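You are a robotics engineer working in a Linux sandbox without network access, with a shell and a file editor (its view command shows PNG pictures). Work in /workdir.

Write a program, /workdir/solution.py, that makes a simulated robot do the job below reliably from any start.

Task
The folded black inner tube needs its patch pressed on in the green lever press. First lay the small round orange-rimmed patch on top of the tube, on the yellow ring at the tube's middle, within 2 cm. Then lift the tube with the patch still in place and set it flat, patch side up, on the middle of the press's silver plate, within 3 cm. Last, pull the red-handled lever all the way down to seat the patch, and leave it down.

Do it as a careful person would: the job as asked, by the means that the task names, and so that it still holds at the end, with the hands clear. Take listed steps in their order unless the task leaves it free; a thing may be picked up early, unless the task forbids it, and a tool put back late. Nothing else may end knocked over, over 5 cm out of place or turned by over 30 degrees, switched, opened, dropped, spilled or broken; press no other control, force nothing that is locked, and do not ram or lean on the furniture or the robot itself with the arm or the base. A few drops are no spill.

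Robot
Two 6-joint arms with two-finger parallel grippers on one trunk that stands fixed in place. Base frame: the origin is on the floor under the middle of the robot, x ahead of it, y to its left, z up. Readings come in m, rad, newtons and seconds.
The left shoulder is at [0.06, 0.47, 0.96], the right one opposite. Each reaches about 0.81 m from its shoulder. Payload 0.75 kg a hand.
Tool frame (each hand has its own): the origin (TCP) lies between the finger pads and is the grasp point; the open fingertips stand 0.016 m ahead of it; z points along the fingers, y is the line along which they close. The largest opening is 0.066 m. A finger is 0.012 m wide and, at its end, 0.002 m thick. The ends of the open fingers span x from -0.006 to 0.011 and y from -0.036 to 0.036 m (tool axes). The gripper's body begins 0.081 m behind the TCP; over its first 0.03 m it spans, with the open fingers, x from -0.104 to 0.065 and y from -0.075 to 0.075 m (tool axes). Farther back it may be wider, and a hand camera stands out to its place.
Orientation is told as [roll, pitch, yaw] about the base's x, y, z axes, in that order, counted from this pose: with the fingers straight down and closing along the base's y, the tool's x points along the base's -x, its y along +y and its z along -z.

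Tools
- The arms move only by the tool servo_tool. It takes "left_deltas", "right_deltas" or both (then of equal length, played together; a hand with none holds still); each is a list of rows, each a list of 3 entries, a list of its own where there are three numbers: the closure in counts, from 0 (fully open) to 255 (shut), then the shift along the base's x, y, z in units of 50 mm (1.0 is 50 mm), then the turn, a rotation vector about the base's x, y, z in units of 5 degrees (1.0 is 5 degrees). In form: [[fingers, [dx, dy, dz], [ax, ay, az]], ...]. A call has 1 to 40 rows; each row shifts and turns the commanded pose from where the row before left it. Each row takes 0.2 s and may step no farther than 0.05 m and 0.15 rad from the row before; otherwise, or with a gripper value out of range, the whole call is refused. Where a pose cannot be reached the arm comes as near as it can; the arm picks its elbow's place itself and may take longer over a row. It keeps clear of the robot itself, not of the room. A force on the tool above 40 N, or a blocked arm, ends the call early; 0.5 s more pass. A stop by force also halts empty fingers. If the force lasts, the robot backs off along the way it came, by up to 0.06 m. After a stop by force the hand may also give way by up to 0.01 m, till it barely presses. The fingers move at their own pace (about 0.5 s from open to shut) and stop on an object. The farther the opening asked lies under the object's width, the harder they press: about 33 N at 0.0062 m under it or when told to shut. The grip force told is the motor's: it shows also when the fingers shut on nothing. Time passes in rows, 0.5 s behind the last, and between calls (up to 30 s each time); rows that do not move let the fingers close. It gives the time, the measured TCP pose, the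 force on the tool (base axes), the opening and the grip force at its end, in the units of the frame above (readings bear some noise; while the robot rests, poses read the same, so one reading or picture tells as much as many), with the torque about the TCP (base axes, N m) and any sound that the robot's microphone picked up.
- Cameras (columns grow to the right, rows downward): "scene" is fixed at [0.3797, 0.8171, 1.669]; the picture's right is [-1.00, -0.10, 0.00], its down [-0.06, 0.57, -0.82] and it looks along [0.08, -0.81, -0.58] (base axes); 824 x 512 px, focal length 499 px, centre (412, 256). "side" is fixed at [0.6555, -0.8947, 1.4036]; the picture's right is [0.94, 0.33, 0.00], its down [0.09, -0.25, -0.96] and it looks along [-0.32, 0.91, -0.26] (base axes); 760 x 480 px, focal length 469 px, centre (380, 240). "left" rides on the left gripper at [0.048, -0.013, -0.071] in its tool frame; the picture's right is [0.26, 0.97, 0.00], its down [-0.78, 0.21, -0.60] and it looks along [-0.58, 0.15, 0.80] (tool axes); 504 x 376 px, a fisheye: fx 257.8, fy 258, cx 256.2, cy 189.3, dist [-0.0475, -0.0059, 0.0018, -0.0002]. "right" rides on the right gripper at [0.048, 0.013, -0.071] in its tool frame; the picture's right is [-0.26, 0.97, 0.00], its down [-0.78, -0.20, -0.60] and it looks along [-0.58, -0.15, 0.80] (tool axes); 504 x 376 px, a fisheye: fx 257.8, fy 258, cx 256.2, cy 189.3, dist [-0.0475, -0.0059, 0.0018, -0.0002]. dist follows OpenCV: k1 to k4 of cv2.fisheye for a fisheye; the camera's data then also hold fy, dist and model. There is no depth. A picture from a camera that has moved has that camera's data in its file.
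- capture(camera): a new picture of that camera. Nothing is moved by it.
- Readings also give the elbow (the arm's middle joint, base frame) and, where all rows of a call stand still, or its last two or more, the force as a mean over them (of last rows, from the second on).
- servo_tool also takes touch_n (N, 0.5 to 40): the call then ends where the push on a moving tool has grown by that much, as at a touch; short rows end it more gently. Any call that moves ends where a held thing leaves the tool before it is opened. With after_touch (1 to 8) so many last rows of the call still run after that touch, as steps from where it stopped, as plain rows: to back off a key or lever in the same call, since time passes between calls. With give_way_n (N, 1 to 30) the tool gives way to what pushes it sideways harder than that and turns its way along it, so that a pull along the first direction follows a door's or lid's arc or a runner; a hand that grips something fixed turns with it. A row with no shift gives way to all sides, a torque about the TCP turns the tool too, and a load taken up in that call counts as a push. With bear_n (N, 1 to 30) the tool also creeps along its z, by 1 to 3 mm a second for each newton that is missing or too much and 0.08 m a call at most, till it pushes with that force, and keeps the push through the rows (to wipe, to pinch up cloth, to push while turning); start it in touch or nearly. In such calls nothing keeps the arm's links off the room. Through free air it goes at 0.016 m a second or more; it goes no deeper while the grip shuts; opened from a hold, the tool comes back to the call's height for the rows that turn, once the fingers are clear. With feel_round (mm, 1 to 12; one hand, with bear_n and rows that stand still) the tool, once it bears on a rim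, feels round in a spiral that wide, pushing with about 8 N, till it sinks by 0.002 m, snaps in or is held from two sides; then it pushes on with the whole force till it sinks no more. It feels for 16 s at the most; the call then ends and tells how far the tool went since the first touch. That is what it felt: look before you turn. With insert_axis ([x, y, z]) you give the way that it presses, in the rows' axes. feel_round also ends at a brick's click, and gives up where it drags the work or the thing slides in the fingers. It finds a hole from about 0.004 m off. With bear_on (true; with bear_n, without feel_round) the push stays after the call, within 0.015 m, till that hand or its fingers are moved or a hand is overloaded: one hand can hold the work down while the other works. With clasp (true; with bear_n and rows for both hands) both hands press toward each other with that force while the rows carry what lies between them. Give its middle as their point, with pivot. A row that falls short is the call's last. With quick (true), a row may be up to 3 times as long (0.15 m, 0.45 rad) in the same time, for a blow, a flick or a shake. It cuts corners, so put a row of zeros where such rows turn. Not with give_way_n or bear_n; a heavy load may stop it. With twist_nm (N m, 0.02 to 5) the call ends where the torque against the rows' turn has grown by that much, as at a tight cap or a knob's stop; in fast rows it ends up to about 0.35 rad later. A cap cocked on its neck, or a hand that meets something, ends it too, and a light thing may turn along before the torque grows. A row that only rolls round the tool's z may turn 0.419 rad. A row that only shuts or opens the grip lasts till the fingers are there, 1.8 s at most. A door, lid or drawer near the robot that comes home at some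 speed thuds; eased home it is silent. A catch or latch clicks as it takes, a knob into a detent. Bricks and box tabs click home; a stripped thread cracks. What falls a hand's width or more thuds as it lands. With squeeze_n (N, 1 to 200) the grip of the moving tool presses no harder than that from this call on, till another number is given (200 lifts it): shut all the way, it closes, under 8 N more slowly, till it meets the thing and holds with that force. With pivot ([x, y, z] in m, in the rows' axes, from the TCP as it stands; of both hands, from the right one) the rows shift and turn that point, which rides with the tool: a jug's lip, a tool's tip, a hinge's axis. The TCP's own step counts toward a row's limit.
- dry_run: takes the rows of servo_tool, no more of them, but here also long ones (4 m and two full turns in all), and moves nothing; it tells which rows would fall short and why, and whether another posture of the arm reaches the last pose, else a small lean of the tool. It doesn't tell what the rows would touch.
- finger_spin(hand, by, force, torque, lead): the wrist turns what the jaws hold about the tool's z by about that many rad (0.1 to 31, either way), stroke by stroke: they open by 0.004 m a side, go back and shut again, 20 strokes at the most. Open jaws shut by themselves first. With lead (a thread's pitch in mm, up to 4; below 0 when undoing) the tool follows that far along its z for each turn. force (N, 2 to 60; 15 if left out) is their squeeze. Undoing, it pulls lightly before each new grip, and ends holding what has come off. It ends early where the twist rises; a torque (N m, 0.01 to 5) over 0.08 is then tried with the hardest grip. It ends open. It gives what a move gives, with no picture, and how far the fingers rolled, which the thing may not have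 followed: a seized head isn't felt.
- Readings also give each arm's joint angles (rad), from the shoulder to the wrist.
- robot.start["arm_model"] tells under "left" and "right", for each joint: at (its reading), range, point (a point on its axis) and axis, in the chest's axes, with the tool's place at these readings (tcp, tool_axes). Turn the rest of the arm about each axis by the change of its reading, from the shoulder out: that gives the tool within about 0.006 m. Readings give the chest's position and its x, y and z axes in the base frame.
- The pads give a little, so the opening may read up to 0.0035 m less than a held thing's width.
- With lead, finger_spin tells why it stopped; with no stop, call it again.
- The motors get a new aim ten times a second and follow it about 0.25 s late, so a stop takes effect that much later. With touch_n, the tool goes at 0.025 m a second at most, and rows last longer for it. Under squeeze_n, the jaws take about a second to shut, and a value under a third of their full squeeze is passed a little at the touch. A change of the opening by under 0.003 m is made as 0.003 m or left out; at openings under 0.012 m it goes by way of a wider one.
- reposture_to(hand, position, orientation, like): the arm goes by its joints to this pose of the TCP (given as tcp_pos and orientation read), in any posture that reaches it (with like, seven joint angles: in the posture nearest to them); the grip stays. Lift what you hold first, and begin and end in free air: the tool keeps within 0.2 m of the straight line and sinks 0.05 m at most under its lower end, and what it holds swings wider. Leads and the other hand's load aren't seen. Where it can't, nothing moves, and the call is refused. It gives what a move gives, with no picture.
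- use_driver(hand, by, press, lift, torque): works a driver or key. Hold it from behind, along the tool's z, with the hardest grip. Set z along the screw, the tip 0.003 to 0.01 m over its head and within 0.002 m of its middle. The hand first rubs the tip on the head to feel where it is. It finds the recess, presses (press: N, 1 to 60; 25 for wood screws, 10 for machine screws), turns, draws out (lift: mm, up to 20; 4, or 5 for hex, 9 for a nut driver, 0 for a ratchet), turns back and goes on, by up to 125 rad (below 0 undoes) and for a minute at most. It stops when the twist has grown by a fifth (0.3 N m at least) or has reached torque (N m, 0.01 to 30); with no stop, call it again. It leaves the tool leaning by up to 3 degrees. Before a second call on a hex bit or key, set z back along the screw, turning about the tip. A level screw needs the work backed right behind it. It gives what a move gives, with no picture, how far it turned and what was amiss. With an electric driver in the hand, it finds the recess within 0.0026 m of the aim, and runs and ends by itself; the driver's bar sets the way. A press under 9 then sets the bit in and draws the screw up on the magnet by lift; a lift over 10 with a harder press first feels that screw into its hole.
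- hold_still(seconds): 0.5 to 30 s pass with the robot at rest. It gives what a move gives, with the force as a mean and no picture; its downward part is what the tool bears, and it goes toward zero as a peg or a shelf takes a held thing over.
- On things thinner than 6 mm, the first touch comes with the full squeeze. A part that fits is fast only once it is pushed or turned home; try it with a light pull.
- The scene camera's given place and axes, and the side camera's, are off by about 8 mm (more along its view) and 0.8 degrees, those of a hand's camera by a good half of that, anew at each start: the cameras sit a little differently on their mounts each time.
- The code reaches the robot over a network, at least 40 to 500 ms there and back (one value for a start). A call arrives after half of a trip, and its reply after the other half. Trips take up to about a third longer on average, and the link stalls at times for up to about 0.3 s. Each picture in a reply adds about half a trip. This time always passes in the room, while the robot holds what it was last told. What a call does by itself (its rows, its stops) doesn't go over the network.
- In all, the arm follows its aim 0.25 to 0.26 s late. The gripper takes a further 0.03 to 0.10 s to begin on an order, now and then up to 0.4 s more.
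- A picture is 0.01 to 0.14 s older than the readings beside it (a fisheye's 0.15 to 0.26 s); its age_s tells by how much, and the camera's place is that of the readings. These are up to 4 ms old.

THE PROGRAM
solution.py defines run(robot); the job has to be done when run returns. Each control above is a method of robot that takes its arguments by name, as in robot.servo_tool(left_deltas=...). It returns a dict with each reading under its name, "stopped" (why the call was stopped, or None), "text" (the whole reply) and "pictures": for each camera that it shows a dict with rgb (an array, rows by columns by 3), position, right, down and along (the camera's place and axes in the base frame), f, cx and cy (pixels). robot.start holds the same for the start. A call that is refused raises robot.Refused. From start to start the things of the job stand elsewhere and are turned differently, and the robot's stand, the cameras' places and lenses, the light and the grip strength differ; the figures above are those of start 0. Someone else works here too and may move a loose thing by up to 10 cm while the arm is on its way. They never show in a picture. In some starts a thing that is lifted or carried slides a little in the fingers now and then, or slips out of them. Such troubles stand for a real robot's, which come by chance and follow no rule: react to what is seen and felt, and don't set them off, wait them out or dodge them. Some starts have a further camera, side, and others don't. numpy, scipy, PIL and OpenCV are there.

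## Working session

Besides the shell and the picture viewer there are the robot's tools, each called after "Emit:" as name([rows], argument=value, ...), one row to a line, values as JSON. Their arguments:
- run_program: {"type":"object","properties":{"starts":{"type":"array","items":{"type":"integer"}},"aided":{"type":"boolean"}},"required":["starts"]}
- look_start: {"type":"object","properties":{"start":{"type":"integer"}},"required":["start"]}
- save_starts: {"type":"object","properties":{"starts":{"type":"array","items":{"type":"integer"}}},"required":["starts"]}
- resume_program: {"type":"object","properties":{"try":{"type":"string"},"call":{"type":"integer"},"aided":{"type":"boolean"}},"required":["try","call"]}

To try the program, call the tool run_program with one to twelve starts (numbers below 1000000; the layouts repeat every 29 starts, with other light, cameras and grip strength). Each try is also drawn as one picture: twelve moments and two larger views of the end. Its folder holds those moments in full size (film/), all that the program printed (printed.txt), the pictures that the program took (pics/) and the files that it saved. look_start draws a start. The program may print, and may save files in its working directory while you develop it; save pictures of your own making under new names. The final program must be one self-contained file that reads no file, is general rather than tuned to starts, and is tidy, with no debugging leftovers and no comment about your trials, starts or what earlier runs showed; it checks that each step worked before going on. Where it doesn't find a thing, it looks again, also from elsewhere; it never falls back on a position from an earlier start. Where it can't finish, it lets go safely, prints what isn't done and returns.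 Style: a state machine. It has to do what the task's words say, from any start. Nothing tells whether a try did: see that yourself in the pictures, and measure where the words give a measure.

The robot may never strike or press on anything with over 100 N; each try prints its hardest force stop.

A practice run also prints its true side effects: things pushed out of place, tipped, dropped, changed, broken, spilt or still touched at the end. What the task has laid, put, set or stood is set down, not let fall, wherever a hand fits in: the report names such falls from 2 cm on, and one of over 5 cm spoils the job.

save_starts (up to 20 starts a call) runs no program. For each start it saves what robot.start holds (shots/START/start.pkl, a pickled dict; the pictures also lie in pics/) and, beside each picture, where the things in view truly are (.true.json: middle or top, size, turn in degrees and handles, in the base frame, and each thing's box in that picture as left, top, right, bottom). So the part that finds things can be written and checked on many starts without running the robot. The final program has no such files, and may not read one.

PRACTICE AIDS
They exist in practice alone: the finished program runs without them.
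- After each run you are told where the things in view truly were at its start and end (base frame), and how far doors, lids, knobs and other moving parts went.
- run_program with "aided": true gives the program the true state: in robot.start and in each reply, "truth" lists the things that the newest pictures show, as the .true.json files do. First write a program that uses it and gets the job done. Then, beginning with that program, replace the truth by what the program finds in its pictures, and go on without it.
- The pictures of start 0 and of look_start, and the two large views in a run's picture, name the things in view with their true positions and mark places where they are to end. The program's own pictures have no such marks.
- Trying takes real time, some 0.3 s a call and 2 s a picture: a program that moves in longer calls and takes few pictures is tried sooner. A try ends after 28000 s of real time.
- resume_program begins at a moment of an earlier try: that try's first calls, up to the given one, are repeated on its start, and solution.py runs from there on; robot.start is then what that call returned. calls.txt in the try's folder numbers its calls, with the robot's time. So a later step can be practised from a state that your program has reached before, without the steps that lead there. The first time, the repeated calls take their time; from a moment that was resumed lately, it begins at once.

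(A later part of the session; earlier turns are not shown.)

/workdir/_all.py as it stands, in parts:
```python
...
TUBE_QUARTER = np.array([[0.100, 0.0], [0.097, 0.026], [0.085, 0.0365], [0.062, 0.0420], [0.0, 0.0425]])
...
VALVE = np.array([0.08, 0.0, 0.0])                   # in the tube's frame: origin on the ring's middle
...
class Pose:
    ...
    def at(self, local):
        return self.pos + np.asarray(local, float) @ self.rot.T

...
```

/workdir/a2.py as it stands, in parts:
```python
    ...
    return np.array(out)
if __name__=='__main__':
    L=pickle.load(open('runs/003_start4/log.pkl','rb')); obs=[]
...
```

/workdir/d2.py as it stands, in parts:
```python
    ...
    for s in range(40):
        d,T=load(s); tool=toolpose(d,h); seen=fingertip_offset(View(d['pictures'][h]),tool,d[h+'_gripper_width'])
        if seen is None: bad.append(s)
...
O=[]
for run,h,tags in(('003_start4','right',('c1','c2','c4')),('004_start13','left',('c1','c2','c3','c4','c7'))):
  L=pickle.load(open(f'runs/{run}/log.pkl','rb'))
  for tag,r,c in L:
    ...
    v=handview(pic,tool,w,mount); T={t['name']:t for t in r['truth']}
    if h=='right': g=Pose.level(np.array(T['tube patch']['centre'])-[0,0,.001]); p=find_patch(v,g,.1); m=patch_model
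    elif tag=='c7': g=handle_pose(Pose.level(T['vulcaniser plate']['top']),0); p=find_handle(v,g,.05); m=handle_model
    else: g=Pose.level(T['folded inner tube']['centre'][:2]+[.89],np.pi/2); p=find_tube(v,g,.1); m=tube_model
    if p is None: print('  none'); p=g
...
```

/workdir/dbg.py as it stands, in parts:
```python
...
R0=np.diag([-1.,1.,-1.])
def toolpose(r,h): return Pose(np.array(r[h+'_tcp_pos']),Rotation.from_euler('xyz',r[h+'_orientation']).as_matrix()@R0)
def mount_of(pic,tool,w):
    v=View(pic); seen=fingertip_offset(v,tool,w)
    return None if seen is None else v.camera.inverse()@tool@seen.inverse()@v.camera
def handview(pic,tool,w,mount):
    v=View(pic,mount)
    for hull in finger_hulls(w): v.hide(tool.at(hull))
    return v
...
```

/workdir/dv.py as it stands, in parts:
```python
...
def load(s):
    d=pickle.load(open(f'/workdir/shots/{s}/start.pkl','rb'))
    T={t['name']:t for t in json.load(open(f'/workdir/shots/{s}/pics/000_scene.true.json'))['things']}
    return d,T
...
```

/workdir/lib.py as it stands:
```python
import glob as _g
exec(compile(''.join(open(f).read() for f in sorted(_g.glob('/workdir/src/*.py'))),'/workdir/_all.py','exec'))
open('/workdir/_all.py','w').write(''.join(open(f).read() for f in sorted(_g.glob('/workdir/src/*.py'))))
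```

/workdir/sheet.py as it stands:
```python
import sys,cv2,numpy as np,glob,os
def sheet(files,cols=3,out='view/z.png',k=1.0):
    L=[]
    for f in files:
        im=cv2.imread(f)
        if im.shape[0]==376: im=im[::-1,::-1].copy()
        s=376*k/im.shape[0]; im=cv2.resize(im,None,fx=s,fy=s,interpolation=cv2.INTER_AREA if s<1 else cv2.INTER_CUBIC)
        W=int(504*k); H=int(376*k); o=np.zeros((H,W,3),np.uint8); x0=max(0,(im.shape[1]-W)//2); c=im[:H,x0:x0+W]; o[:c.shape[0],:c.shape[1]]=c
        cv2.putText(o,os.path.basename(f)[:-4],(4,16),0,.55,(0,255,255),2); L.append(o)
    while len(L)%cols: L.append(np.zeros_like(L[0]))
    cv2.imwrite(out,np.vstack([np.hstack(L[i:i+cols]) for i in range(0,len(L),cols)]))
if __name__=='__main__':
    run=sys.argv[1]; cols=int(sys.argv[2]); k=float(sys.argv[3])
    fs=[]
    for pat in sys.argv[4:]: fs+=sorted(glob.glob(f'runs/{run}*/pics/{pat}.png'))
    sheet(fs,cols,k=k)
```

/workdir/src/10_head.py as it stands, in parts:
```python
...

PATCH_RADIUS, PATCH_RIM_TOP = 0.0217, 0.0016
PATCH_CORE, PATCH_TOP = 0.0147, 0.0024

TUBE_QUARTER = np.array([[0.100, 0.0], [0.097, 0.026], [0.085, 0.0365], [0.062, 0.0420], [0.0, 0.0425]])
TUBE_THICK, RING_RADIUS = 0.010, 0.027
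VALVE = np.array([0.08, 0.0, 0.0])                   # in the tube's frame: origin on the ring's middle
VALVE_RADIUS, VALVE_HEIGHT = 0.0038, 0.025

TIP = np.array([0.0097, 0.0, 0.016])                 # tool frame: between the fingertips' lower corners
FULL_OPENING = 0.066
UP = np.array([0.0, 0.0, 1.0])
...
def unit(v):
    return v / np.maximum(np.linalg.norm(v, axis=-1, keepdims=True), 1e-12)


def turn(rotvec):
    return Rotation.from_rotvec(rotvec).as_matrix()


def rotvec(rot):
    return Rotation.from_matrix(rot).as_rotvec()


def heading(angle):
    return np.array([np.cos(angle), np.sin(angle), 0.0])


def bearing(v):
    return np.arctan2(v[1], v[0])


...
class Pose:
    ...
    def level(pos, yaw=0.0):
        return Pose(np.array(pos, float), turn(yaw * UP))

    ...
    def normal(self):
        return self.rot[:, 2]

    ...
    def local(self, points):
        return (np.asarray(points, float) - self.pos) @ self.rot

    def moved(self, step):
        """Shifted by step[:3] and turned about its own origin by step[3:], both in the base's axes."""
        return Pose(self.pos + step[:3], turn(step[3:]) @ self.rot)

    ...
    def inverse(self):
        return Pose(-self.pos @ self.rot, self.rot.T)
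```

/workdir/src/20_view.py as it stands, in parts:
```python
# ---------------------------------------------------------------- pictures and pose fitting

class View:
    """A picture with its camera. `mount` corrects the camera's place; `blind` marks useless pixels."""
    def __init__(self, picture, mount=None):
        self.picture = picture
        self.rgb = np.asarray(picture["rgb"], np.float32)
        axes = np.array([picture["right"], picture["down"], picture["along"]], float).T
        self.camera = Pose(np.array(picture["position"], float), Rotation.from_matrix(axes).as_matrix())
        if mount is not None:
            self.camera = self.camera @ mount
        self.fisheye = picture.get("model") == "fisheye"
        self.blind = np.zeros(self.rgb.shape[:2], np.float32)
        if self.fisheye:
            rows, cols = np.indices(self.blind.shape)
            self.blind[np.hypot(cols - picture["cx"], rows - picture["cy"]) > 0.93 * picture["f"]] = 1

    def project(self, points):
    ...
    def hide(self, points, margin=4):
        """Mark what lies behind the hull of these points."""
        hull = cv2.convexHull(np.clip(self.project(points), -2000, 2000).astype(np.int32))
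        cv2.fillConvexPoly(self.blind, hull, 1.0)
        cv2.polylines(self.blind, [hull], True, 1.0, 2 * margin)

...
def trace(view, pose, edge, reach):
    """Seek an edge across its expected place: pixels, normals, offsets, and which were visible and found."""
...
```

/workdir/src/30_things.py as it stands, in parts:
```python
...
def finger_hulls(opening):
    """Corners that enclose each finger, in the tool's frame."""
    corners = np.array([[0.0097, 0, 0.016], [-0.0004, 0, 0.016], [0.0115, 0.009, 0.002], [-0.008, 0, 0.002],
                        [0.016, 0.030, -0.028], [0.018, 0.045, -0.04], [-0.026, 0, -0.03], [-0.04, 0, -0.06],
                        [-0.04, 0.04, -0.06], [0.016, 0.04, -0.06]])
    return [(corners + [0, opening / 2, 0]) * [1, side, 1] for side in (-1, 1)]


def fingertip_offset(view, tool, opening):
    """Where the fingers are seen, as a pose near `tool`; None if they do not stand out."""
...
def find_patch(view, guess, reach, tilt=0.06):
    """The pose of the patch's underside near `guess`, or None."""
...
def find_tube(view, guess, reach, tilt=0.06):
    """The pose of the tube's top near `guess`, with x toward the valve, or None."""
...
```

View /workdir/view/z.png

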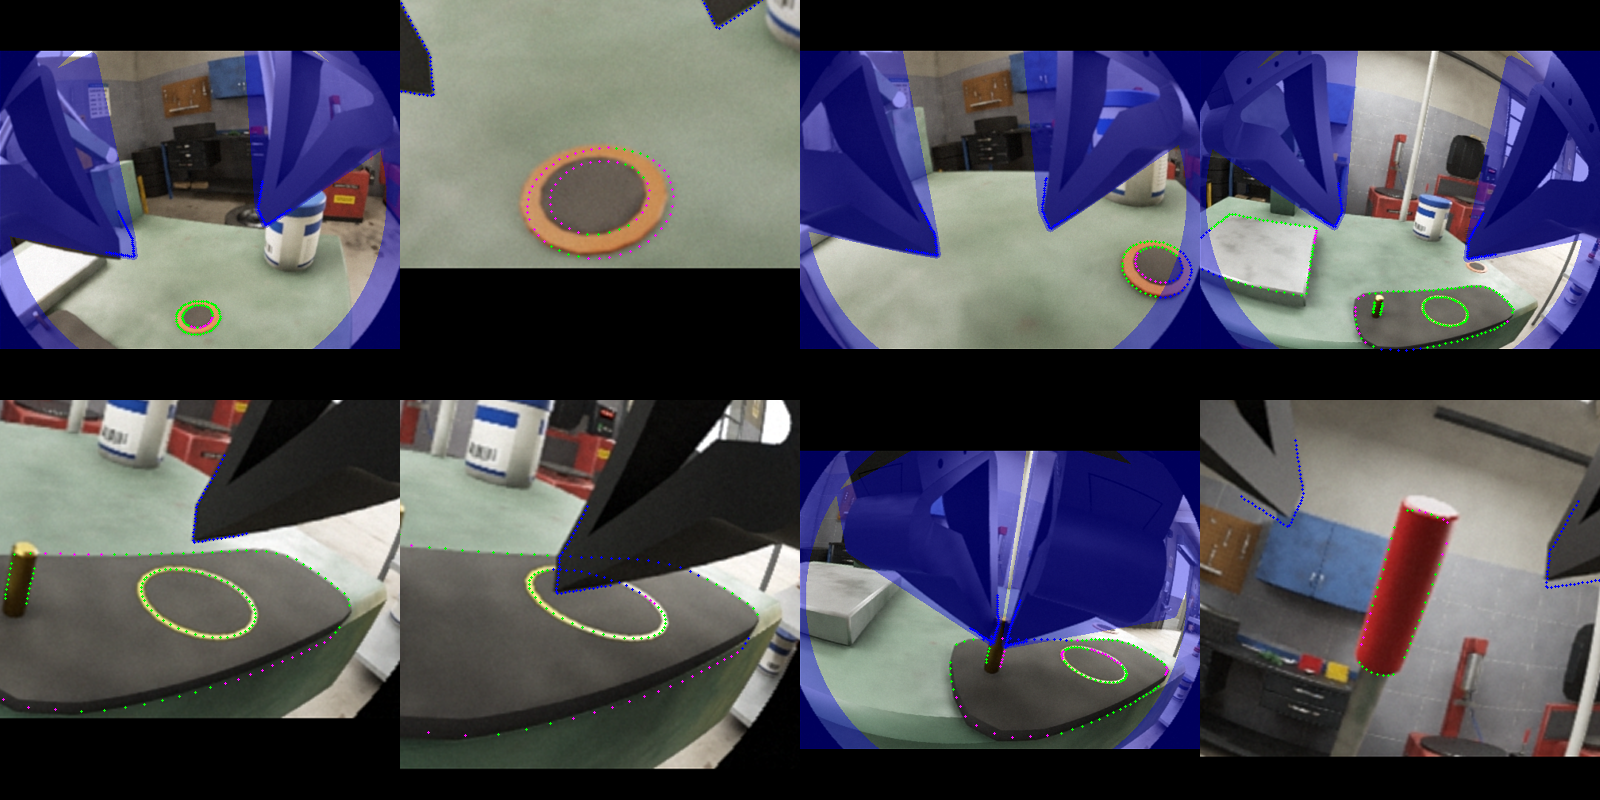

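```bash
cd /workdir; cat > calib.py <<'E'
from dbg import *
import lib
from scipy.optimize import least_squares
def bundle(obs,model,get,put,rounds=5,names=None):
    """obs: list of [view,pose]"""
    for rd in range(rounds):
        th=np.array(get(),float); D=[]
        for v,p in obs:
            eye=p.local(v.camera.pos); ed=model(eye); tr=[trace(v,p,e,(7,5,4,3,3)[min(rd,4)]) for e in ed]
            uv,n,off,vis,f=(np.concatenate(a) for a in zip(*tr)); D.append((eye,n,(uv*n).sum(1)+off,f))
        base=[np.vstack([e.points for e in model(d[0])]) for d in D]; J=[]
        for k in range(len(th)):
            t=th.copy(); t[k]+=1e-7; put(t); J.append([(np.vstack([e.points for e in model(d[0])])-b)/1e-7 for d,b in zip(D,base)])
        put(th)
        def res(x):
            o=[x[:len(th)]*100]
            for i,((v,p),(eye,n,tg,f)) in enumerate(zip(obs,D)):
                P=base[i]+sum(J[k][i]*x[k] for k in range(len(th))); s=x[len(th)+6*i:][:6]
                o+=[(tg-(v.project(p.moved(s).at(P))*n).sum(1))[f],s*.5]
            return np.concatenate(o)
        S=least_squares(res,np.zeros(len(th)+6*len(obs)),loss='soft_l1',f_scale=.4,x_scale=1e-3,max_nfev=15)
        put(th+S.x[:len(th)])
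        for i,o in enumerate(obs): o[1]=o[1].moved(S.x[len(th)+6*i:][:6])
    print('params',np.round(np.array(get())*1e3,2),'mad',round(np.median(np.abs(S.fun)),3))
def g_patch(): return [lib.PATCH_RIM_TOP,lib.PATCH_CORE,lib.PATCH_TOP]
def p_patch(t): lib.PATCH_RIM_TOP,lib.PATCH_CORE,lib.PATCH_TOP=t
def g_tube(): return list(lib.TUBE_QUARTER.ravel()[[2,3,4,5,6,7,9]])+[lib.TUBE_THICK,lib.RING_RADIUS,lib.VALVE[0],lib.VALVE_RADIUS]
def p_tube(t):
    lib.TUBE_QUARTER.ravel()[[2,3,4,5,6,7,9]]=t[:7]; lib.TUBE_THICK,lib.RING_RADIUS,lib.VALVE[0],lib.VALVE_RADIUS=t[7:]
if __name__=='__main__':
  lib.PATCH_CORE=.0153
  for run,h,tags in(('003_start4','right',('c2','c1','c4','c7')),('004_start13','left',('c1','c2','c3','c6'))):
    L=pickle.load(open(f'runs/{run}/log.pkl','rb')); obs=[]; items=[]
    for tag,r,c in L:
        if h+'_tcp_pos' in r: last=r
        if tag in tags: items.append((tag,r,toolpose(last,h),last[h+'_gripper_width']))
    _,r,tool,w=[i for i in items if i[0]=='c2'][0]; mount=mount_of(r['pictures'][h],tool,w)
    for tag,r,tool,w in items:
        v=handview(r['pictures'][h],tool,w,mount); T={t['name']:t for t in r['truth']}
        if h=='right': g=Pose.level(np.array(T['tube patch']['centre'])-[0,0,.001]); p=find_patch(v,g,.1)
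        else: g=Pose.level(T['folded inner tube']['centre'][:2]+[.89],np.pi/2); p=find_tube(v,g,.1)
        if p: obs.append([v,p]); obs[-1].append(g)
    G=[o.pop() for o in obs]
    bundle(obs,*((patch_model,g_patch,p_patch) if h=='right' else (tube_model,g_tube,p_tube)))
    for (v,p),g in zip(obs,G): print('   ',np.round((p.pos-g.pos)*1e3,1),np.round(np.degrees(rotvec(p.rot@g.rot.T)),1))
  from dv import load
  R=[]
  for s in range(0,40,4):
    p=load(s)[0]['pictures']['right']; g=p['rgb'].max(-1); r,c=np.indices(g.shape); d=np.hypot(c-p['cx'],r-p['cy'])
    R.append((round(p['f']),round(p['cx']),round(p['cy']),round(float(d[g>50].max()))))
  print(R)
E
python3 calib.py
```

```text
params [ 0.34 15.49  1.09] mad 0.098
    [-0.2  3.4  3.3] [ 2.  -0.6  0.5]
    [-0.9  1.4  2.7] [ 1.9 -0.1 -0.8]
    [-3.  -1.1 -1.6] [ 0.8 -0.4 -1.2]
    [-3.6 -0.9 -1.2] [  1.   -0.3 -29.6]
params [96.02 26.51 85.17 37.29 69.62 40.18 40.59  9.16 26.48 79.48  3.4 ] mad 0.181
    [  5.6  15.2 -10.8] [2.8 1.2 2.1]
    [  7.8  10.8 -10.1] [2.7 1.5 2.2]
    [ 9.8  8.8 -9.7] [2.6 1.6 2.4]
    [ 7.  13.9 -9.6] [2.7 1.3 6.9]
[(258, 256, 189, 271), (258, 256, 189, 271), (258, 256, 189, 271), (258, 256, 189, 271), (258, 256, 189, 271), (258, 256, 189, 271), (258, 256, 189, 271), (258, 256, 189, 271), (258, 256, 189, 271), (258, 256, 189, 271)]
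```

```bash
cd /workdir; python3 - <<'E'
s=open('src/10_head.py').read()
s=s.replace("PATCH_RADIUS, PATCH_RIM_TOP = 0.0217, 0.0016","PATCH_RADIUS, PATCH_RIM_TOP = 0.0217, 0.0006").replace("PATCH_CORE, PATCH_TOP = 0.0147, 0.0024","PATCH_CORE, PATCH_TOP = 0.0155, 0.0013")
s=s.replace("[[0.100, 0.0], [0.097, 0.026], [0.085, 0.0365], [0.062, 0.0420], [0.0, 0.0425]]","[[0.100, 0.0], [0.096, 0.0265], [0.0852, 0.0373], [0.0696, 0.0402], [0.0, 0.0406]]")
s=s.replace("TUBE_THICK, RING_RADIUS = 0.010, 0.027","TUBE_THICK, RING_RADIUS = 0.0092, 0.0265").replace("VALVE = np.array([0.08, 0.0, 0.0]) ","VALVE = np.array([0.0795, 0.0, 0.0])").replace("0.0038, 0.025","0.0034, 0.025")
open('src/10_head.py','w').write(s)
s=open('src/20_view.py').read()
s=s.replace("0.93 * picture","1.0 * picture").replace('> 1.0 * picture["f"]','> picture["f"]')
open('src/20_view.py','w').write(s)
E
cat > src/40_arm.py <<'E'
# ---------------------------------------------------------------- the arms

FINGERS_DOWN = np.diag([-1.0, 1.0, -1.0])
OPEN, SHUT = 0, 255


def grip_rotation(azimuth, tilt):
    """Fingers that close level, pointing toward `azimuth` and `tilt` away from straight down."""
    return turn(azimuth * UP) @ turn([0.0, -tilt, 0.0]) @ FINGERS_DOWN


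def lean_of(pose):
    """The least turn that takes the true upright to a seen thing's normal."""
    return turn(unit(np.cross(UP, pose.normal)) * pose.tilt)


def tool_at(tip, rot):
    return Pose(tip - rot @ TIP, rot)


class Arm:
    """One arm with its hand camera. All moves are steps from the measured pose, since the soft joints sag."""

    def __init__(self, robot, side):
        self.robot, self.side = robot, side
        self.grip, self.mount = OPEN, None
        self.read(robot.start)
        self.home = self.pose
        model = robot.start["arm_model"][side]
        shoulder, elbow, wrist = (np.array(model["point"][i]) for i in (1, 3, 5))
        self.shoulder = shoulder + robot.start["chest position"]
        self.span = np.linalg.norm(elbow - shoulder) + np.linalg.norm(wrist - elbow)
        self.hand_length = np.linalg.norm(model["tcp"] - wrist)

    def read(self, reply):
        rot = Rotation.from_euler("xyz", reply[self.side + "_orientation"]).as_matrix() @ FINGERS_DOWN
        self.pose = Pose(np.array(reply[self.side + "_tcp_pos"]), rot)
        self.opening = reply[self.side + "_gripper_width"]
        self.force = np.array(reply[self.side + "_force"])
        self.stopped = reply["stopped"]

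    @property
    def tip(self):
        return self.pose.at(TIP)

    def stretch(self, pose):
        """The share of its full span that the arm needs for a tool pose."""
        return np.linalg.norm(pose.pos - self.hand_length * pose.normal - self.shoulder) / self.span

    def play(self, steps, **options):
        """Run steps of (shift, rotation vector); False if the robot stopped them."""
        rows = [[self.grip, (shift / 0.05).tolist(), (np.degrees(spin) / 5).tolist()] for shift, spin in steps]
        for first in range(0, len(rows), 40):
            self.read(self.robot.servo_tool(**{self.side + "_deltas": rows[first:first + 40]}, **options))
            if self.stopped:
                return False
        return True

    def follow(self, path, speed=0.12, **options):
        """Pass through tool poses in straight lines at `speed` (m/s)."""
        steps, last = [], self.pose
        for pose in path:
            shift, spin = pose.pos - last.pos, rotvec(pose.rot @ last.rot.T)
            count = int(np.ceil(max(np.linalg.norm(shift) / (0.2 * speed), np.linalg.norm(spin) / min(speed, 0.14), 1)))
            steps += [(shift / count, spin / count)] * count
            last = pose
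        return self.play(steps + [(np.zeros(3), np.zeros(3))], **options)

    def go(self, *path, speed=0.12, within=None):
        """Follow a path; with `within`, make up what the soft joints leave to the last pose."""
        done = self.follow(path, speed)
        for _ in range(3):
            if not done or within is None or np.linalg.norm(path[-1].pos - self.pose.pos) < within:
                break
            done = self.follow(path[-1:], speed)
        return done

    def shift(self, by, speed=0.06):
        return self.go(Pose(self.pose.pos + by, self.pose.rot), speed=speed)

    def set_opening(self, opening, **options):
        self.grip = int(round(SHUT * (1 - opening / FULL_OPENING)))
        return self.play([(np.zeros(3), np.zeros(3))], **options)

    def calibrate(self, picture):
        """Set the camera's true place on the hand from where it sees the fingertips."""
        view = View(picture)
        seen = fingertip_offset(view, self.pose, self.opening)
        if seen is not None:
            self.mount = view.camera.inverse() @ self.pose @ seen.inverse() @ view.camera

    def look(self):
        picture = self.robot.capture(camera=self.side)["pictures"][self.side]
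        if self.mount is None and self.opening > 0.045:
            self.calibrate(picture)
        view = View(picture, self.mount)
        for hull in finger_hulls(self.opening):
            view.hide(self.pose.at(hull), 4 if self.mount else 20)
        return view


E
cat > xlog.py <<'E'

import pickle
class Rec:
    """dev: records every reply"""
    def __init__(s,robot): s._r=robot; s.start=robot.start; s.Refused=robot.Refused; s.log=[('start',{},robot.start)]; s.T={}; s._t(robot.start)
    def _t(s,r):
        for t in r.get('truth') or []: s.T[t['name']]=t
    def __getattr__(s,n):
        f=getattr(s._r,n)
        def g(**k):
            r=f(**k); s.log.append((n,k,r)); s._t(r); return r
        return g
    def save(s): pickle.dump(s.log,open('log.pkl','wb'))
def mm(v): return np.round(np.asarray(v)*1e3,1).tolist()
def dg(v): return np.round(np.degrees(v),1).tolist()
E
cat > e3.py <<'E'
def run(robot):
    robot=Rec(robot)
    try: go(robot)
    finally: robot.save()
def go(robot):
    a=Arm(robot,'right'); a.calibrate(robot.start['pictures']['right']); print('mount',a.mount and mm(a.mount.pos))
    P=Pose.level(np.array(robot.T['tube patch']['centre'])-[0,0,.001])
    az=bearing(P.pos-a.shoulder); tilt=np.radians(15)
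    while a.stretch(tool_at(P.pos+.04*UP,grip_rotation(az,tilt)))>.95: tilt+=np.radians(1)
    print('tilt',dg(tilt)); G=grip_rotation(az,tilt); f=heading(az)
    def see(tag,reach=.05):
        nonlocal P
        q=find_patch(a.look(),P,reach)
        if q is None: print(tag,'not seen'); return
        P=q; tr=robot.T['tube patch']; F=Pose(P.pos,lean_of(P)@turn(az*UP))
        print(len(robot.log)-1,tag,'seen-true',mm(P.pos-tr['centre']+[0,0,.001]),'lean',dg(rotvec(lean_of(P))@turn(az*UP))[:2],'tips',[mm(F.local(a.pose.at(TIP+[0,s*a.opening/2,0]))) for s in(-1,1)],'readz',mm(a.tip[2]),'F',a.force.tolist(),'w',mm(a.opening),'tr',tr['centre'][2],tr['tilt'],a.stopped or '')
    def aim(h,back=0): return tool_at(P.pos+h*P.normal-back*f,lean_of(P)@G)
    a.go(aim(.12,.05)); a.go(aim(.07,.03)); see('high',.12)
    a.go(aim(.03)); see('mid',.12)
    a.go(aim(.012),within=.002); see('low',.12)
    a.set_opening(.056)
    a.go(aim(.005),within=.001); see('low',.12)
    for i in range(4):
        t=aim(0); d=t.pos-a.pose.pos; d[2]=-.003; a.go(Pose(a.pose.pos+d,t.rot),speed=.02); see('down')
    a.set_opening(0,squeeze_n=8); see('shut')
    a.shift(.015*UP,.02); see('lift'); a.shift(.015*UP,.02); see('lift')
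    robot.hold_still(seconds=5); see('wait')
    a.shift(-.02*UP,.02); see('lower'); a.set_opening(.056); see('open'); a.shift(.05*UP)
E
cat src/*.py xlog.py e3.py > solution.py
```

```text
(no output)
```

Emit:
run_program(starts=[14,17], aided=true)

```text
start 14: the program ran to its end; ended at 41 s after 33 calls; force stops 0; side effects: vulcaniser arm was not taken as far as it goes; picture: runs/005_start14/film.png
truly, at the start (base frame, m): tube patch middle [0.391, -0.154, 0.881], turned 139.0 degrees; folded inner tube middle [0.354, -0.01, 0.897], turned 90.0 degrees; vulcaniser plate top [0.44, 0.2, 0.9], turned -90.0 degrees; tube vulcaniser clamp lever middle [0.509, 0.2, 1.116], turned to 0.0 degrees (shut 0.0, open 40.0); tube vulcaniser switch middle [0.286, 0.32, 0.83], turned to 0.0 degrees (shut 0.0, open 90.0)
truly, at the end (base frame, m): tube patch middle [0.389, -0.157, 0.881], turned 140.0 degrees; folded inner tube middle [0.354, -0.01, 0.897], turned 90.0 degrees; vulcaniser plate top [0.44, 0.2, 0.9], turned -90.0 degrees; tube vulcaniser clamp lever middle [0.509, 0.2, 1.116], turned to 0.0 degrees (shut 0.0, open 40.0); patch cement tub middle [0.55, -0.093, 0.925], turned 90.0 degrees; tube vulcaniser switch middle [0.286, 0.32, 0.83], turned to 0.0 degrees (shut 0.0, open 90.0)
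truly, parts that move: tube vulcaniser clamp lever turns from 0 (shut) to 40 (open) degrees: 0 at the start, 0 to 0 on the way, 0 at the end; tube vulcaniser switch turns from 0 (shut) to 90 (open) degrees: 0 at the start, 0 to 0 on the way, 0 at the end
mount [-1.0, -0.6, -5.7]
tilt 15.0
3 high seen-true [-1.0, 3.8, 5.8] lean [-1.0, -1.5] tips [[-25.1, -36.8, 69.0], [-25.3, 29.2, 70.0]] readz 954.7 F [2.3, 1.1, 6.9] w 66.0 tr 0.881 0 
5 mid seen-true [-2.2, 5.0, 3.6] lean [-1.0, -1.6] tips [[-4.9, -35.9, 26.1], [-5.3, 30.1, 26.3]] readz 909.7 F [-10.9, -11.1, 0.1] w 66.0 tr 0.881 0 
8 low seen-true [-2.7, 5.3, 2.9] lean [-1.1, -1.6] tips [[1.1, -32.9, 13.9], [0.9, 33.1, 13.9]] readz 896.8 F [1.6, 1.6, 5.2] w 66.0 tr 0.881 0 
12 low seen-true [-2.8, 5.7, 2.7] lean [-1.0, -1.8] tips [[-0.6, -28.8, 5.1], [-0.5, 27.3, 5.1]] readz 887.8 F [2.8, 2.8, 6.1] w 56.1 tr 0.881 0 
14 down seen-true [-3.1, 5.6, 2.6] lean [-0.8, -1.7] tips [[0.2, -28.9, 2.1], [0.4, 27.2, 1.9]] readz 884.6 F [3.0, 2.1, 6.5] w 56.1 tr 0.881 0 
16 down seen-true [-3.0, 5.6, 2.3] lean [-0.8, -1.9] tips [[0.2, -28.1, 1.3], [0.4, 28.0, 1.0]] readz 883.5 F [1.7, 1.8, 6.5] w 56.1 tr 0.881 0 
18 down seen-true [-3.3, 5.4, 3.0] lean [-0.7, -1.7] tips [[0.8, -26.3, -1.7], [0.5, 29.5, -1.7]] readz 881.3 F [3.8, 4.5, 13.2] w 55.8 tr 0.881 0 
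20 down seen-true [-3.2, 5.4, 2.7] lean [-0.9, -1.7] tips [[0.7, -26.2, -1.6], [0.4, 29.6, -1.4]] readz 881.2 F [0.6, 1.7, 13.9] w 55.8 tr 0.881 0 
22 shut seen-true [-3.4, 5.3, 2.2] lean [-0.7, -1.9] tips [[1.0, -21.2, -1.1], [0.9, 21.4, -0.9]] readz 881.2 F [-3.7, -2.3, 8.7] w 42.6 tr 0.881 0 
24 lift seen-true [-3.0, 5.4, 2.5] lean [-0.7, -1.9] tips [[1.1, -21.3, -1.4], [0.8, 21.3, -1.2]] readz 881.2 F [-7.5, -6.8, -4.2] w 42.6 tr 0.881 0 
26 lift seen-true [-3.2, 5.3, 2.7] lean [-0.9, -0.8] tips [[1.1, -21.7, -1.5], [0.9, 21.2, -1.4]] readz 888.3 F [-1.5, -1.9, -8.2] w 42.9 tr 0.888 1 
28 wait seen-true [-3.3, 5.4, 2.3] lean [-1.0, -1.1] tips [[-0.4, -21.8, -4.2], [-0.6, 21.1, -3.9]] readz 888.3 F [-1.5, -1.9, -8.2] w 42.9 tr 0.891 1 
30 lower seen-true [-2.6, 4.9, 2.4] lean [-0.7, -2.8] tips [[1.3, -21.5, -1.2], [1.2, 21.4, -1.3]] readz 885.2 F [4.7, 3.1, 5.5] w 42.9 tr 0.885 1 
32 open seen-true [-2.7, 5.7, 2.8] lean [-0.8, -1.6] tips [[1.1, -27.9, 0.9], [0.9, 27.9, 0.8]] readz 883.6 F [5.2, 3.3, 5.6] w 55.8 tr 0.881 0

start 17: the program ran to its end; ended at 38 s after 37 calls; force stops 0; side effects: vulcaniser arm was not taken as far as it goes; picture: runs/005_start17/film.png
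truly, at the start (base frame, m): tube patch middle [0.611, -0.113, 0.881], turned -23.0 degrees; folded inner tube middle [0.491, -0.007, 0.897], turned 90.0 degrees; vulcaniser plate top [0.54, 0.2, 0.9], turned -90.0 degrees; tube vulcaniser clamp lever middle [0.609, 0.2, 1.116], turned to 0.0 degrees (shut 0.0, open 40.0); tube vulcaniser switch middle [0.386, 0.32, 0.83], turned to 0.0 degrees (shut 0.0, open 90.0)
truly, at the end (base frame, m): tube patch middle [0.611, -0.116, 0.881], turned -23.0 degrees; folded inner tube middle [0.491, -0.007, 0.897], turned 90.0 degrees; vulcaniser plate top [0.54, 0.2, 0.9], turned -90.0 degrees; tube vulcaniser clamp lever middle [0.609, 0.2, 1.116], turned to 0.0 degrees (shut 0.0, open 40.0); patch cement tub middle [0.694, -0.13, 0.925], turned 90.0 degrees; tube vulcaniser switch middle [0.386, 0.32, 0.83], turned to 0.0 degrees (shut 0.0, open 90.0)
truly, parts that move: tube vulcaniser clamp lever turns from 0 (shut) to 40 (open) degrees: 0 at the start, 0 to 0 on the way, 0 at the end; tube vulcaniser switch turns from 0 (shut) to 90 (open) degrees: 0 at the start, 0 to 0 on the way, 0 at the end
mount [-1.9, -0.3, -5.8]
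tilt 31.0
3 high seen-true [-1.7, -2.1, -2.2] lean [0.8, 0.7] tips [[-28.6, -31.5, 72.2], [-28.7, 34.5, 71.1]] readz 949.8 F [-17.6, -12.7, -2.2] w 66.0 tr 0.881 0 
5 mid seen-true [-1.1, -1.4, -1.6] lean [0.9, 0.8] tips [[-1.2, -30.5, 29.4], [-1.1, 35.5, 29.3]] readz 907.8 F [-23.4, -14.2, -2.3] w 66.0 tr 0.881 0 
10 low seen-true [0.1, -1.8, -2.0] lean [1.0, 0.7] tips [[-2.3, -32.9, 7.7], [-2.3, 33.1, 7.5]] readz 885.7 F [-11.9, -8.5, -1.9] w 66.0 tr 0.881 0 
16 low seen-true [-0.2, -2.3, -2.1] lean [1.1, 0.7] tips [[-0.6, -28.0, 1.9], [-0.7, 28.1, 1.7]] readz 879.8 F [4.5, 2.6, 4.0] w 56.1 tr 0.881 0 
18 down seen-true [0.3, -1.9, -2.3] lean [1.3, 0.5] tips [[-1.4, -28.1, 0.5], [-1.5, 28.0, 0.1]] readz 878.0 F [-8.7, -4.3, 2.6] w 56.1 tr 0.881 0 
20 down seen-true [0.3, -1.7, -2.1] lean [1.1, 0.7] tips [[0.6, -28.2, -0.1], [0.7, 27.9, -0.1]] readz 877.8 F [3.6, 3.9, 7.2] w 56.1 tr 0.881 0 
22 down seen-true [0.4, -1.6, -2.2] lean [1.2, 0.7] tips [[0.6, -28.2, -0.1], [0.7, 27.7, 0.2]] readz 877.8 F [-7.7, -3.5, 9.1] w 55.9 tr 0.881 0 
24 down seen-true [0.4, -1.6, -2.2] lean [1.2, 0.7] tips [[0.5, -28.2, -0.1], [0.6, 27.7, 0.2]] readz 877.9 F [-15.6, -8.5, 5.3] w 55.9 tr 0.881 0 
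26 shut seen-true [0.7, -1.8, -2.1] lean [1.3, 0.7] tips [[0.8, -21.5, -0.1], [0.8, 21.4, -0.2]] readz 877.7 F [-1.0, -0.7, 8.8] w 42.9 tr 0.881 0 
28 lift seen-true [0.4, -1.8, -2.0] lean [1.4, 1.0] tips [[1.0, -21.4, 0.1], [1.1, 21.5, -0.0]] readz 879.0 F [-19.5, -13.4, -2.7] w 42.9 tr 0.882 1 
30 lift seen-true [0.4, -1.6, -1.8] lean [1.4, 1.1] tips [[0.9, -21.5, 0.4], [1.0, 21.4, 0.2]] readz 888.5 F [-17.6, -11.6, -3.7] w 42.9 tr 0.891 1 
32 wait seen-true [-0.5, -2.1, -2.3] lean [1.4, 1.0] tips [[0.6, -21.9, -1.1], [0.7, 21.0, -1.2]] readz 888.5 F [-17.6, -11.6, -3.7] w 42.9 tr 0.893 1 
34 lower seen-true [-0.3, -2.5, -2.1] lean [1.3, 0.4] tips [[1.3, -21.4, -0.1], [1.4, 21.5, -0.2]] readz 880.7 F [4.4, 1.7, 6.2] w 42.9 tr 0.884 0 
36 open seen-true [-0.1, -1.5, -1.8] lean [1.3, 0.7] tips [[-0.3, -28.1, 1.3], [-0.2, 27.8, 1.2]] readz 879.4 F [-4.5, -2.9, -0.9] w 55.9 tr 0.881 0
```

```bash
cd /workdir; cat > e4.py <<'E'
def run(robot):
    robot=Rec(robot)
    try: go(robot)
    finally: robot.save()
def go(robot):
    a=Arm(robot,'left'); a.calibrate(robot.start['pictures']['left']); print('mount',a.mount and mm(a.mount.pos))
    t=robot.T['folded inner tube']; T=Pose.level(t['centre'][:2]+[.89],np.radians(t['yaw']))
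    def see(tag,reach=.05):
        nonlocal T
        q=find_tube(a.look(),T,reach); tr=robot.T['folded inner tube']
        if q is None: print(tag,'not seen',tr); return
        T=q; F=Pose(T.at(VALVE),lean_of(T)@turn(az*UP))
        print(len(robot.log)-1,tag,'s-t',mm(T.pos-(tr['centre'][:2]+[.89])),'lean',dg(rotvec(lean_of(T)))[:2],'tip',mm(F.local(a.tip)),'readz',mm(a.tip[2]),'Fz',a.force[2],'w',mm(a.opening),'tr',tr['foot_top_z'],tr['tilt'],tr['yaw'],a.stopped or '')
    for az,tilt in np.radians([[-5,38],[-35,38],[-65,38]]):
        G=grip_rotation(az,tilt); f=heading(az)
        def aim(h,back=0): return tool_at(T.at(VALVE)+h*T.normal-back*f,lean_of(T)@G)
        print('az',dg(az))
        a.go(aim(.11,.09)); a.go(aim(.06,.03)); see('high',.12)
        a.go(aim(.025,.0)); see('mid',.12)
        a.go(aim(.003,-.003),within=.0015); see('low',.12)
        a.go(aim(.003,-.003),within=.0015); see('low',.12)
        a.set_opening(0); see('shut'); p=a.pose
        a.go(Pose(p.pos+.035*UP,p.rot),speed=.04,within=.005); see('lift')
        a.read(robot.hold_still(seconds=10)); see('wait')
        a.go(p,speed=.04); see('lower'); a.set_opening(.066); see('open'); a.go(aim(.06,.06))
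E
cat src/*.py xlog.py e4.py > solution.py
```

```text
(no output)
```

Emit:
run_program(starts=[14], aided=true)

```text
start 14: the program ran to its end; ended at 115 s after 68 calls; force stops 2, the hardest at 48 N; side effects: vulcaniser arm is still touched; vulcaniser arm was not taken as far as it goes; picture: runs/006_start14/film.png
truly, at the start (base frame, m): tube patch middle [0.391, -0.154, 0.881], turned 139.0 degrees; folded inner tube middle [0.354, -0.01, 0.897], turned 90.0 degrees; vulcaniser plate top [0.44, 0.2, 0.9], turned -90.0 degrees; tube vulcaniser clamp lever middle [0.509, 0.2, 1.116], turned to 0.0 degrees (shut 0.0, open 40.0); tube vulcaniser switch middle [0.286, 0.32, 0.83], turned to 0.0 degrees (shut 0.0, open 90.0)
truly, at the end (base frame, m): tube patch middle [0.391, -0.154, 0.881], turned 139.0 degrees; folded inner tube middle [0.43, -0.004, 0.897], turned 85.0 degrees; vulcaniser plate top [0.44, 0.2, 0.9], turned -90.0 degrees; tube vulcaniser clamp lever middle [0.509, 0.2, 1.116], turned to -0.0 degrees (shut 0.0, open 40.0); patch cement tub middle [0.55, -0.093, 0.925], turned 90.0 degrees
truly, parts that move: tube vulcaniser clamp lever turns from 0 (shut) to 40 (open) degrees: 0 at the start, 0 to 0 on the way, -0 at the end; tube vulcaniser switch turns from 0 (shut) to 90 (open) degrees: 0 at the start, 0 to 0 on the way, 0 at the end
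3] lean [1.8, 2.8] tip [4.2, -0.2, 2.4] readz 889.6 Fz 6.6 w 66.0 tr [0.88, 0.915] 0 91.0 
low not seen {'name': 'folded inner tube', 'centre': [0.356, -0.008, 0.897], 'size': [0.2, 0.085, 0.035], 'yaw': 91.0, 'tilt': 0, 'foot_top_z': [0.88, 0.915]}
36 shut s-t [12.6, 9.7, -8.5] lean [1.9, 1.3] tip [1.1, -0.2, 5.9] readz 890.0 Fz -0.2 w 5.7 tr [0.88, 0.915] 0 89.0 
lift not seen {'name': 'folded inner tube', 'centre': [0.351, -0.006, 0.926], 'size': [0.2, 0.085, 0.035], 'yaw': 85.0, 'tilt': 3, 'foot_top_z': [0.904, 0.948]}
wait not seen {'name': 'folded inner tube', 'centre': [0.352, -0.008, 0.931], 'size': [0.2, 0.085, 0.035], 'yaw': 85.0, 'tilt': 2, 'foot_top_z': [0.91, 0.953]}
lower not seen {'name': 'folded inner tube', 'centre': [0.351, -0.01, 0.915], 'size': [0.2, 0.085, 0.035], 'yaw': 85.0, 'tilt': 0, 'foot_top_z': [0.897, 0.933]}
45 open s-t [7.0, 10.7, -6.0] lean [1.5, 1.7] tip [5.3, 1.7, 23.6] readz 909.5 Fz -1.4 w 66.0 tr [0.88, 0.915] 0 85.0 
az -65.0
49 high s-t [-5.8, 8.4, -5.9] lean [1.3, 2.5] tip [-68.3, 6.4, 106.2] readz 994.1 Fz 2.1 w 66.0 tr [0.88, 0.915] 0 85.0 stopped in row 4 (left hand): the force on the tool passed its limit at 48 N (the readings are from after the stop); the commanded pose is now the measured one
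51 mid s-t [-6.0, 9.7, -2.7] lean [1.0, 3.1] tip [-53.0, 3.6, 87.3] readz 977.4 Fz -3.5 w 66.0 tr [0.88, 0.915] 0 85.0 stopped in row 3 (left hand): the force on the tool passed its limit at 48 N (the readings are from after the stop); the commanded pose is now the measured one
low not seen {'name': 'folded inner tube', 'centre': [0.43, -0.004, 0.897], 'size': [0.2, 0.085, 0.035], 'yaw': 85.0, 'tilt': 0, 'foot_top_z': [0.88, 0.915]}
56 low s-t [0.5, 3.5, -10.0] lean [0.7, 2.9] tip [-34.3, -78.4, 6.2] readz 891.2 Fz 0.5 w 66.0 tr [0.88, 0.915] 0 85.0 
shut not seen {'name': 'folded inner tube', 'centre': [0.43, -0.004, 0.897], 'size': [0.2, 0.085, 0.035], 'yaw': 85.0, 'tilt': 0, 'foot_top_z': [0.88, 0.915]}
61 lift s-t [-2.3, 6.2, -9.3] lean [0.7, 3.0] tip [-30.1, -78.8, 42.5] readz 928.2 Fz -5.9 w 0.0 tr [0.88, 0.915] 0 85.0 
63 wait s-t [-2.4, 6.6, -9.3] lean [0.8, 2.9] tip [-28.8, -77.8, 46.3] readz 931.9 Fz -2.8 w 0.0 tr [0.88, 0.915] 0 85.0 
lower not seen {'name': 'folded inner tube', 'centre': [0.43, -0.004, 0.897], 'size': [0.2, 0.085, 0.035], 'yaw': 85.0, 'tilt': 0, 'foot_top_z': [0.88, 0.915]}
67 open s-t [-1.5, 5.3, -9.6] lean [0.8, 3.1] tip [-30.1, -78.4, 25.1] readz 910.5 Fz 1.8 w 66.0 tr [0.88, 0.915] 0 85.0
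```

```bash
cd /workdir; head -16 runs/006_start14/printed.txt | cut -c1-200; python3 - <<'E'
import glob
from sheet import sheet
fs=sorted(glob.glob('runs/006_start14/pics/*_left.png'))[1:]
sheet([fs[i] for i in (2,4,5,6,12,14,18,19)],4,k=.8)
E
```

```text
mount [-0.4, -1.1, 7.0]
az -5.0
3 high s-t [7.6, 11.8, -4.0] lean [1.2, 0.4] tip [-36.0, -12.7, 60.8] readz 948.5 Fz -0.6 w 66.0 tr [0.88, 0.915] 0 90.0 
5 mid s-t [8.6, 10.0, -3.8] lean [0.9, 0.7] tip [2.0, -3.2, 28.7] readz 916.1 Fz 5.8 w 66.0 tr [0.88, 0.915] 0 90.0 
7 low s-t [9.3, 9.9, -3.7] lean [0.8, 0.6] tip [2.0, -0.6, 3.5] readz 890.9 Fz 6.0 w 66.0 tr [0.88, 0.915] 0 90.0 
9 low s-t [9.5, 9.7, -3.7] lean [0.7, 0.6] tip [1.4, -0.0, 2.7] readz 890.1 Fz 1.0 w 65.7 tr [0.88, 0.915] 0 90.0 
11 shut s-t [13.1, 11.9, -5.8] lean [1.9, -0.9] tip [2.3, -1.9, 2.3] readz 889.0 Fz 0.5 w 6.6 tr [0.88, 0.915] 0 90.0 
lift not seen {'name': 'folded inner tube', 'centre': [0.357, -0.01, 0.93], 'size': [0.2, 0.085, 0.035], 'yaw': 91.0, 'tilt': 2, 'foot_top_z': [0.91, 0.951]}
wait not seen {'name': 'folded inner tube', 'centre': [0.358, -0.012, 0.935], 'size': [0.2, 0.085, 0.035], 'yaw': 91.0, 'tilt': 1, 'foot_top_z': [0.915, 0.955]}
lower not seen {'name': 'folded inner tube', 'centre': [0.356, -0.01, 0.919], 'size': [0.2, 0.085, 0.035], 'yaw': 91.0, 'tilt': 2, 'foot_top_z': [0.9, 0.939]}
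20 open s-t [9.2, 9.6, -3.6] lean [0.9, 0.6] tip [3.1, 0.6, 21.6] readz 909.3 Fz -1.4 w 66.0 tr [0.88, 0.915] 0 91.0 
az -35.0
24 high s-t [6.2, 11.8, -6.7] lean [1.5, 1.6] tip [-32.1, 4.5, 63.3] readz 950.0 Fz -0.5 w 66.0 tr [0.88, 0.915] 0 91.0 
26 mid s-t [7.3, 10.7, -6.2] lean [1.5, 1.6] tip [-1.6, -0.4, 25.4] readz 911.6 Fz 0.2 w 66.0 tr [0.88, 0.915] 0 91.0 
30 low s-t [7.4, 10.6, -5.3] lean [1.8, 2.8] tip [4.2, -0.2, 2.4] readz 889.6 Fz 6.6 w 66.0 tr [0.88, 0.915] 0 91.0 
low not seen {'name': 'folded inner tube', 'centre': [0.356, -0.008, 0.897], 'size': [0.2, 0.085, 0.035], 'yaw': 91.0, 'tilt': 0, 'foot_top_z': [0.88, 0.915]}
```

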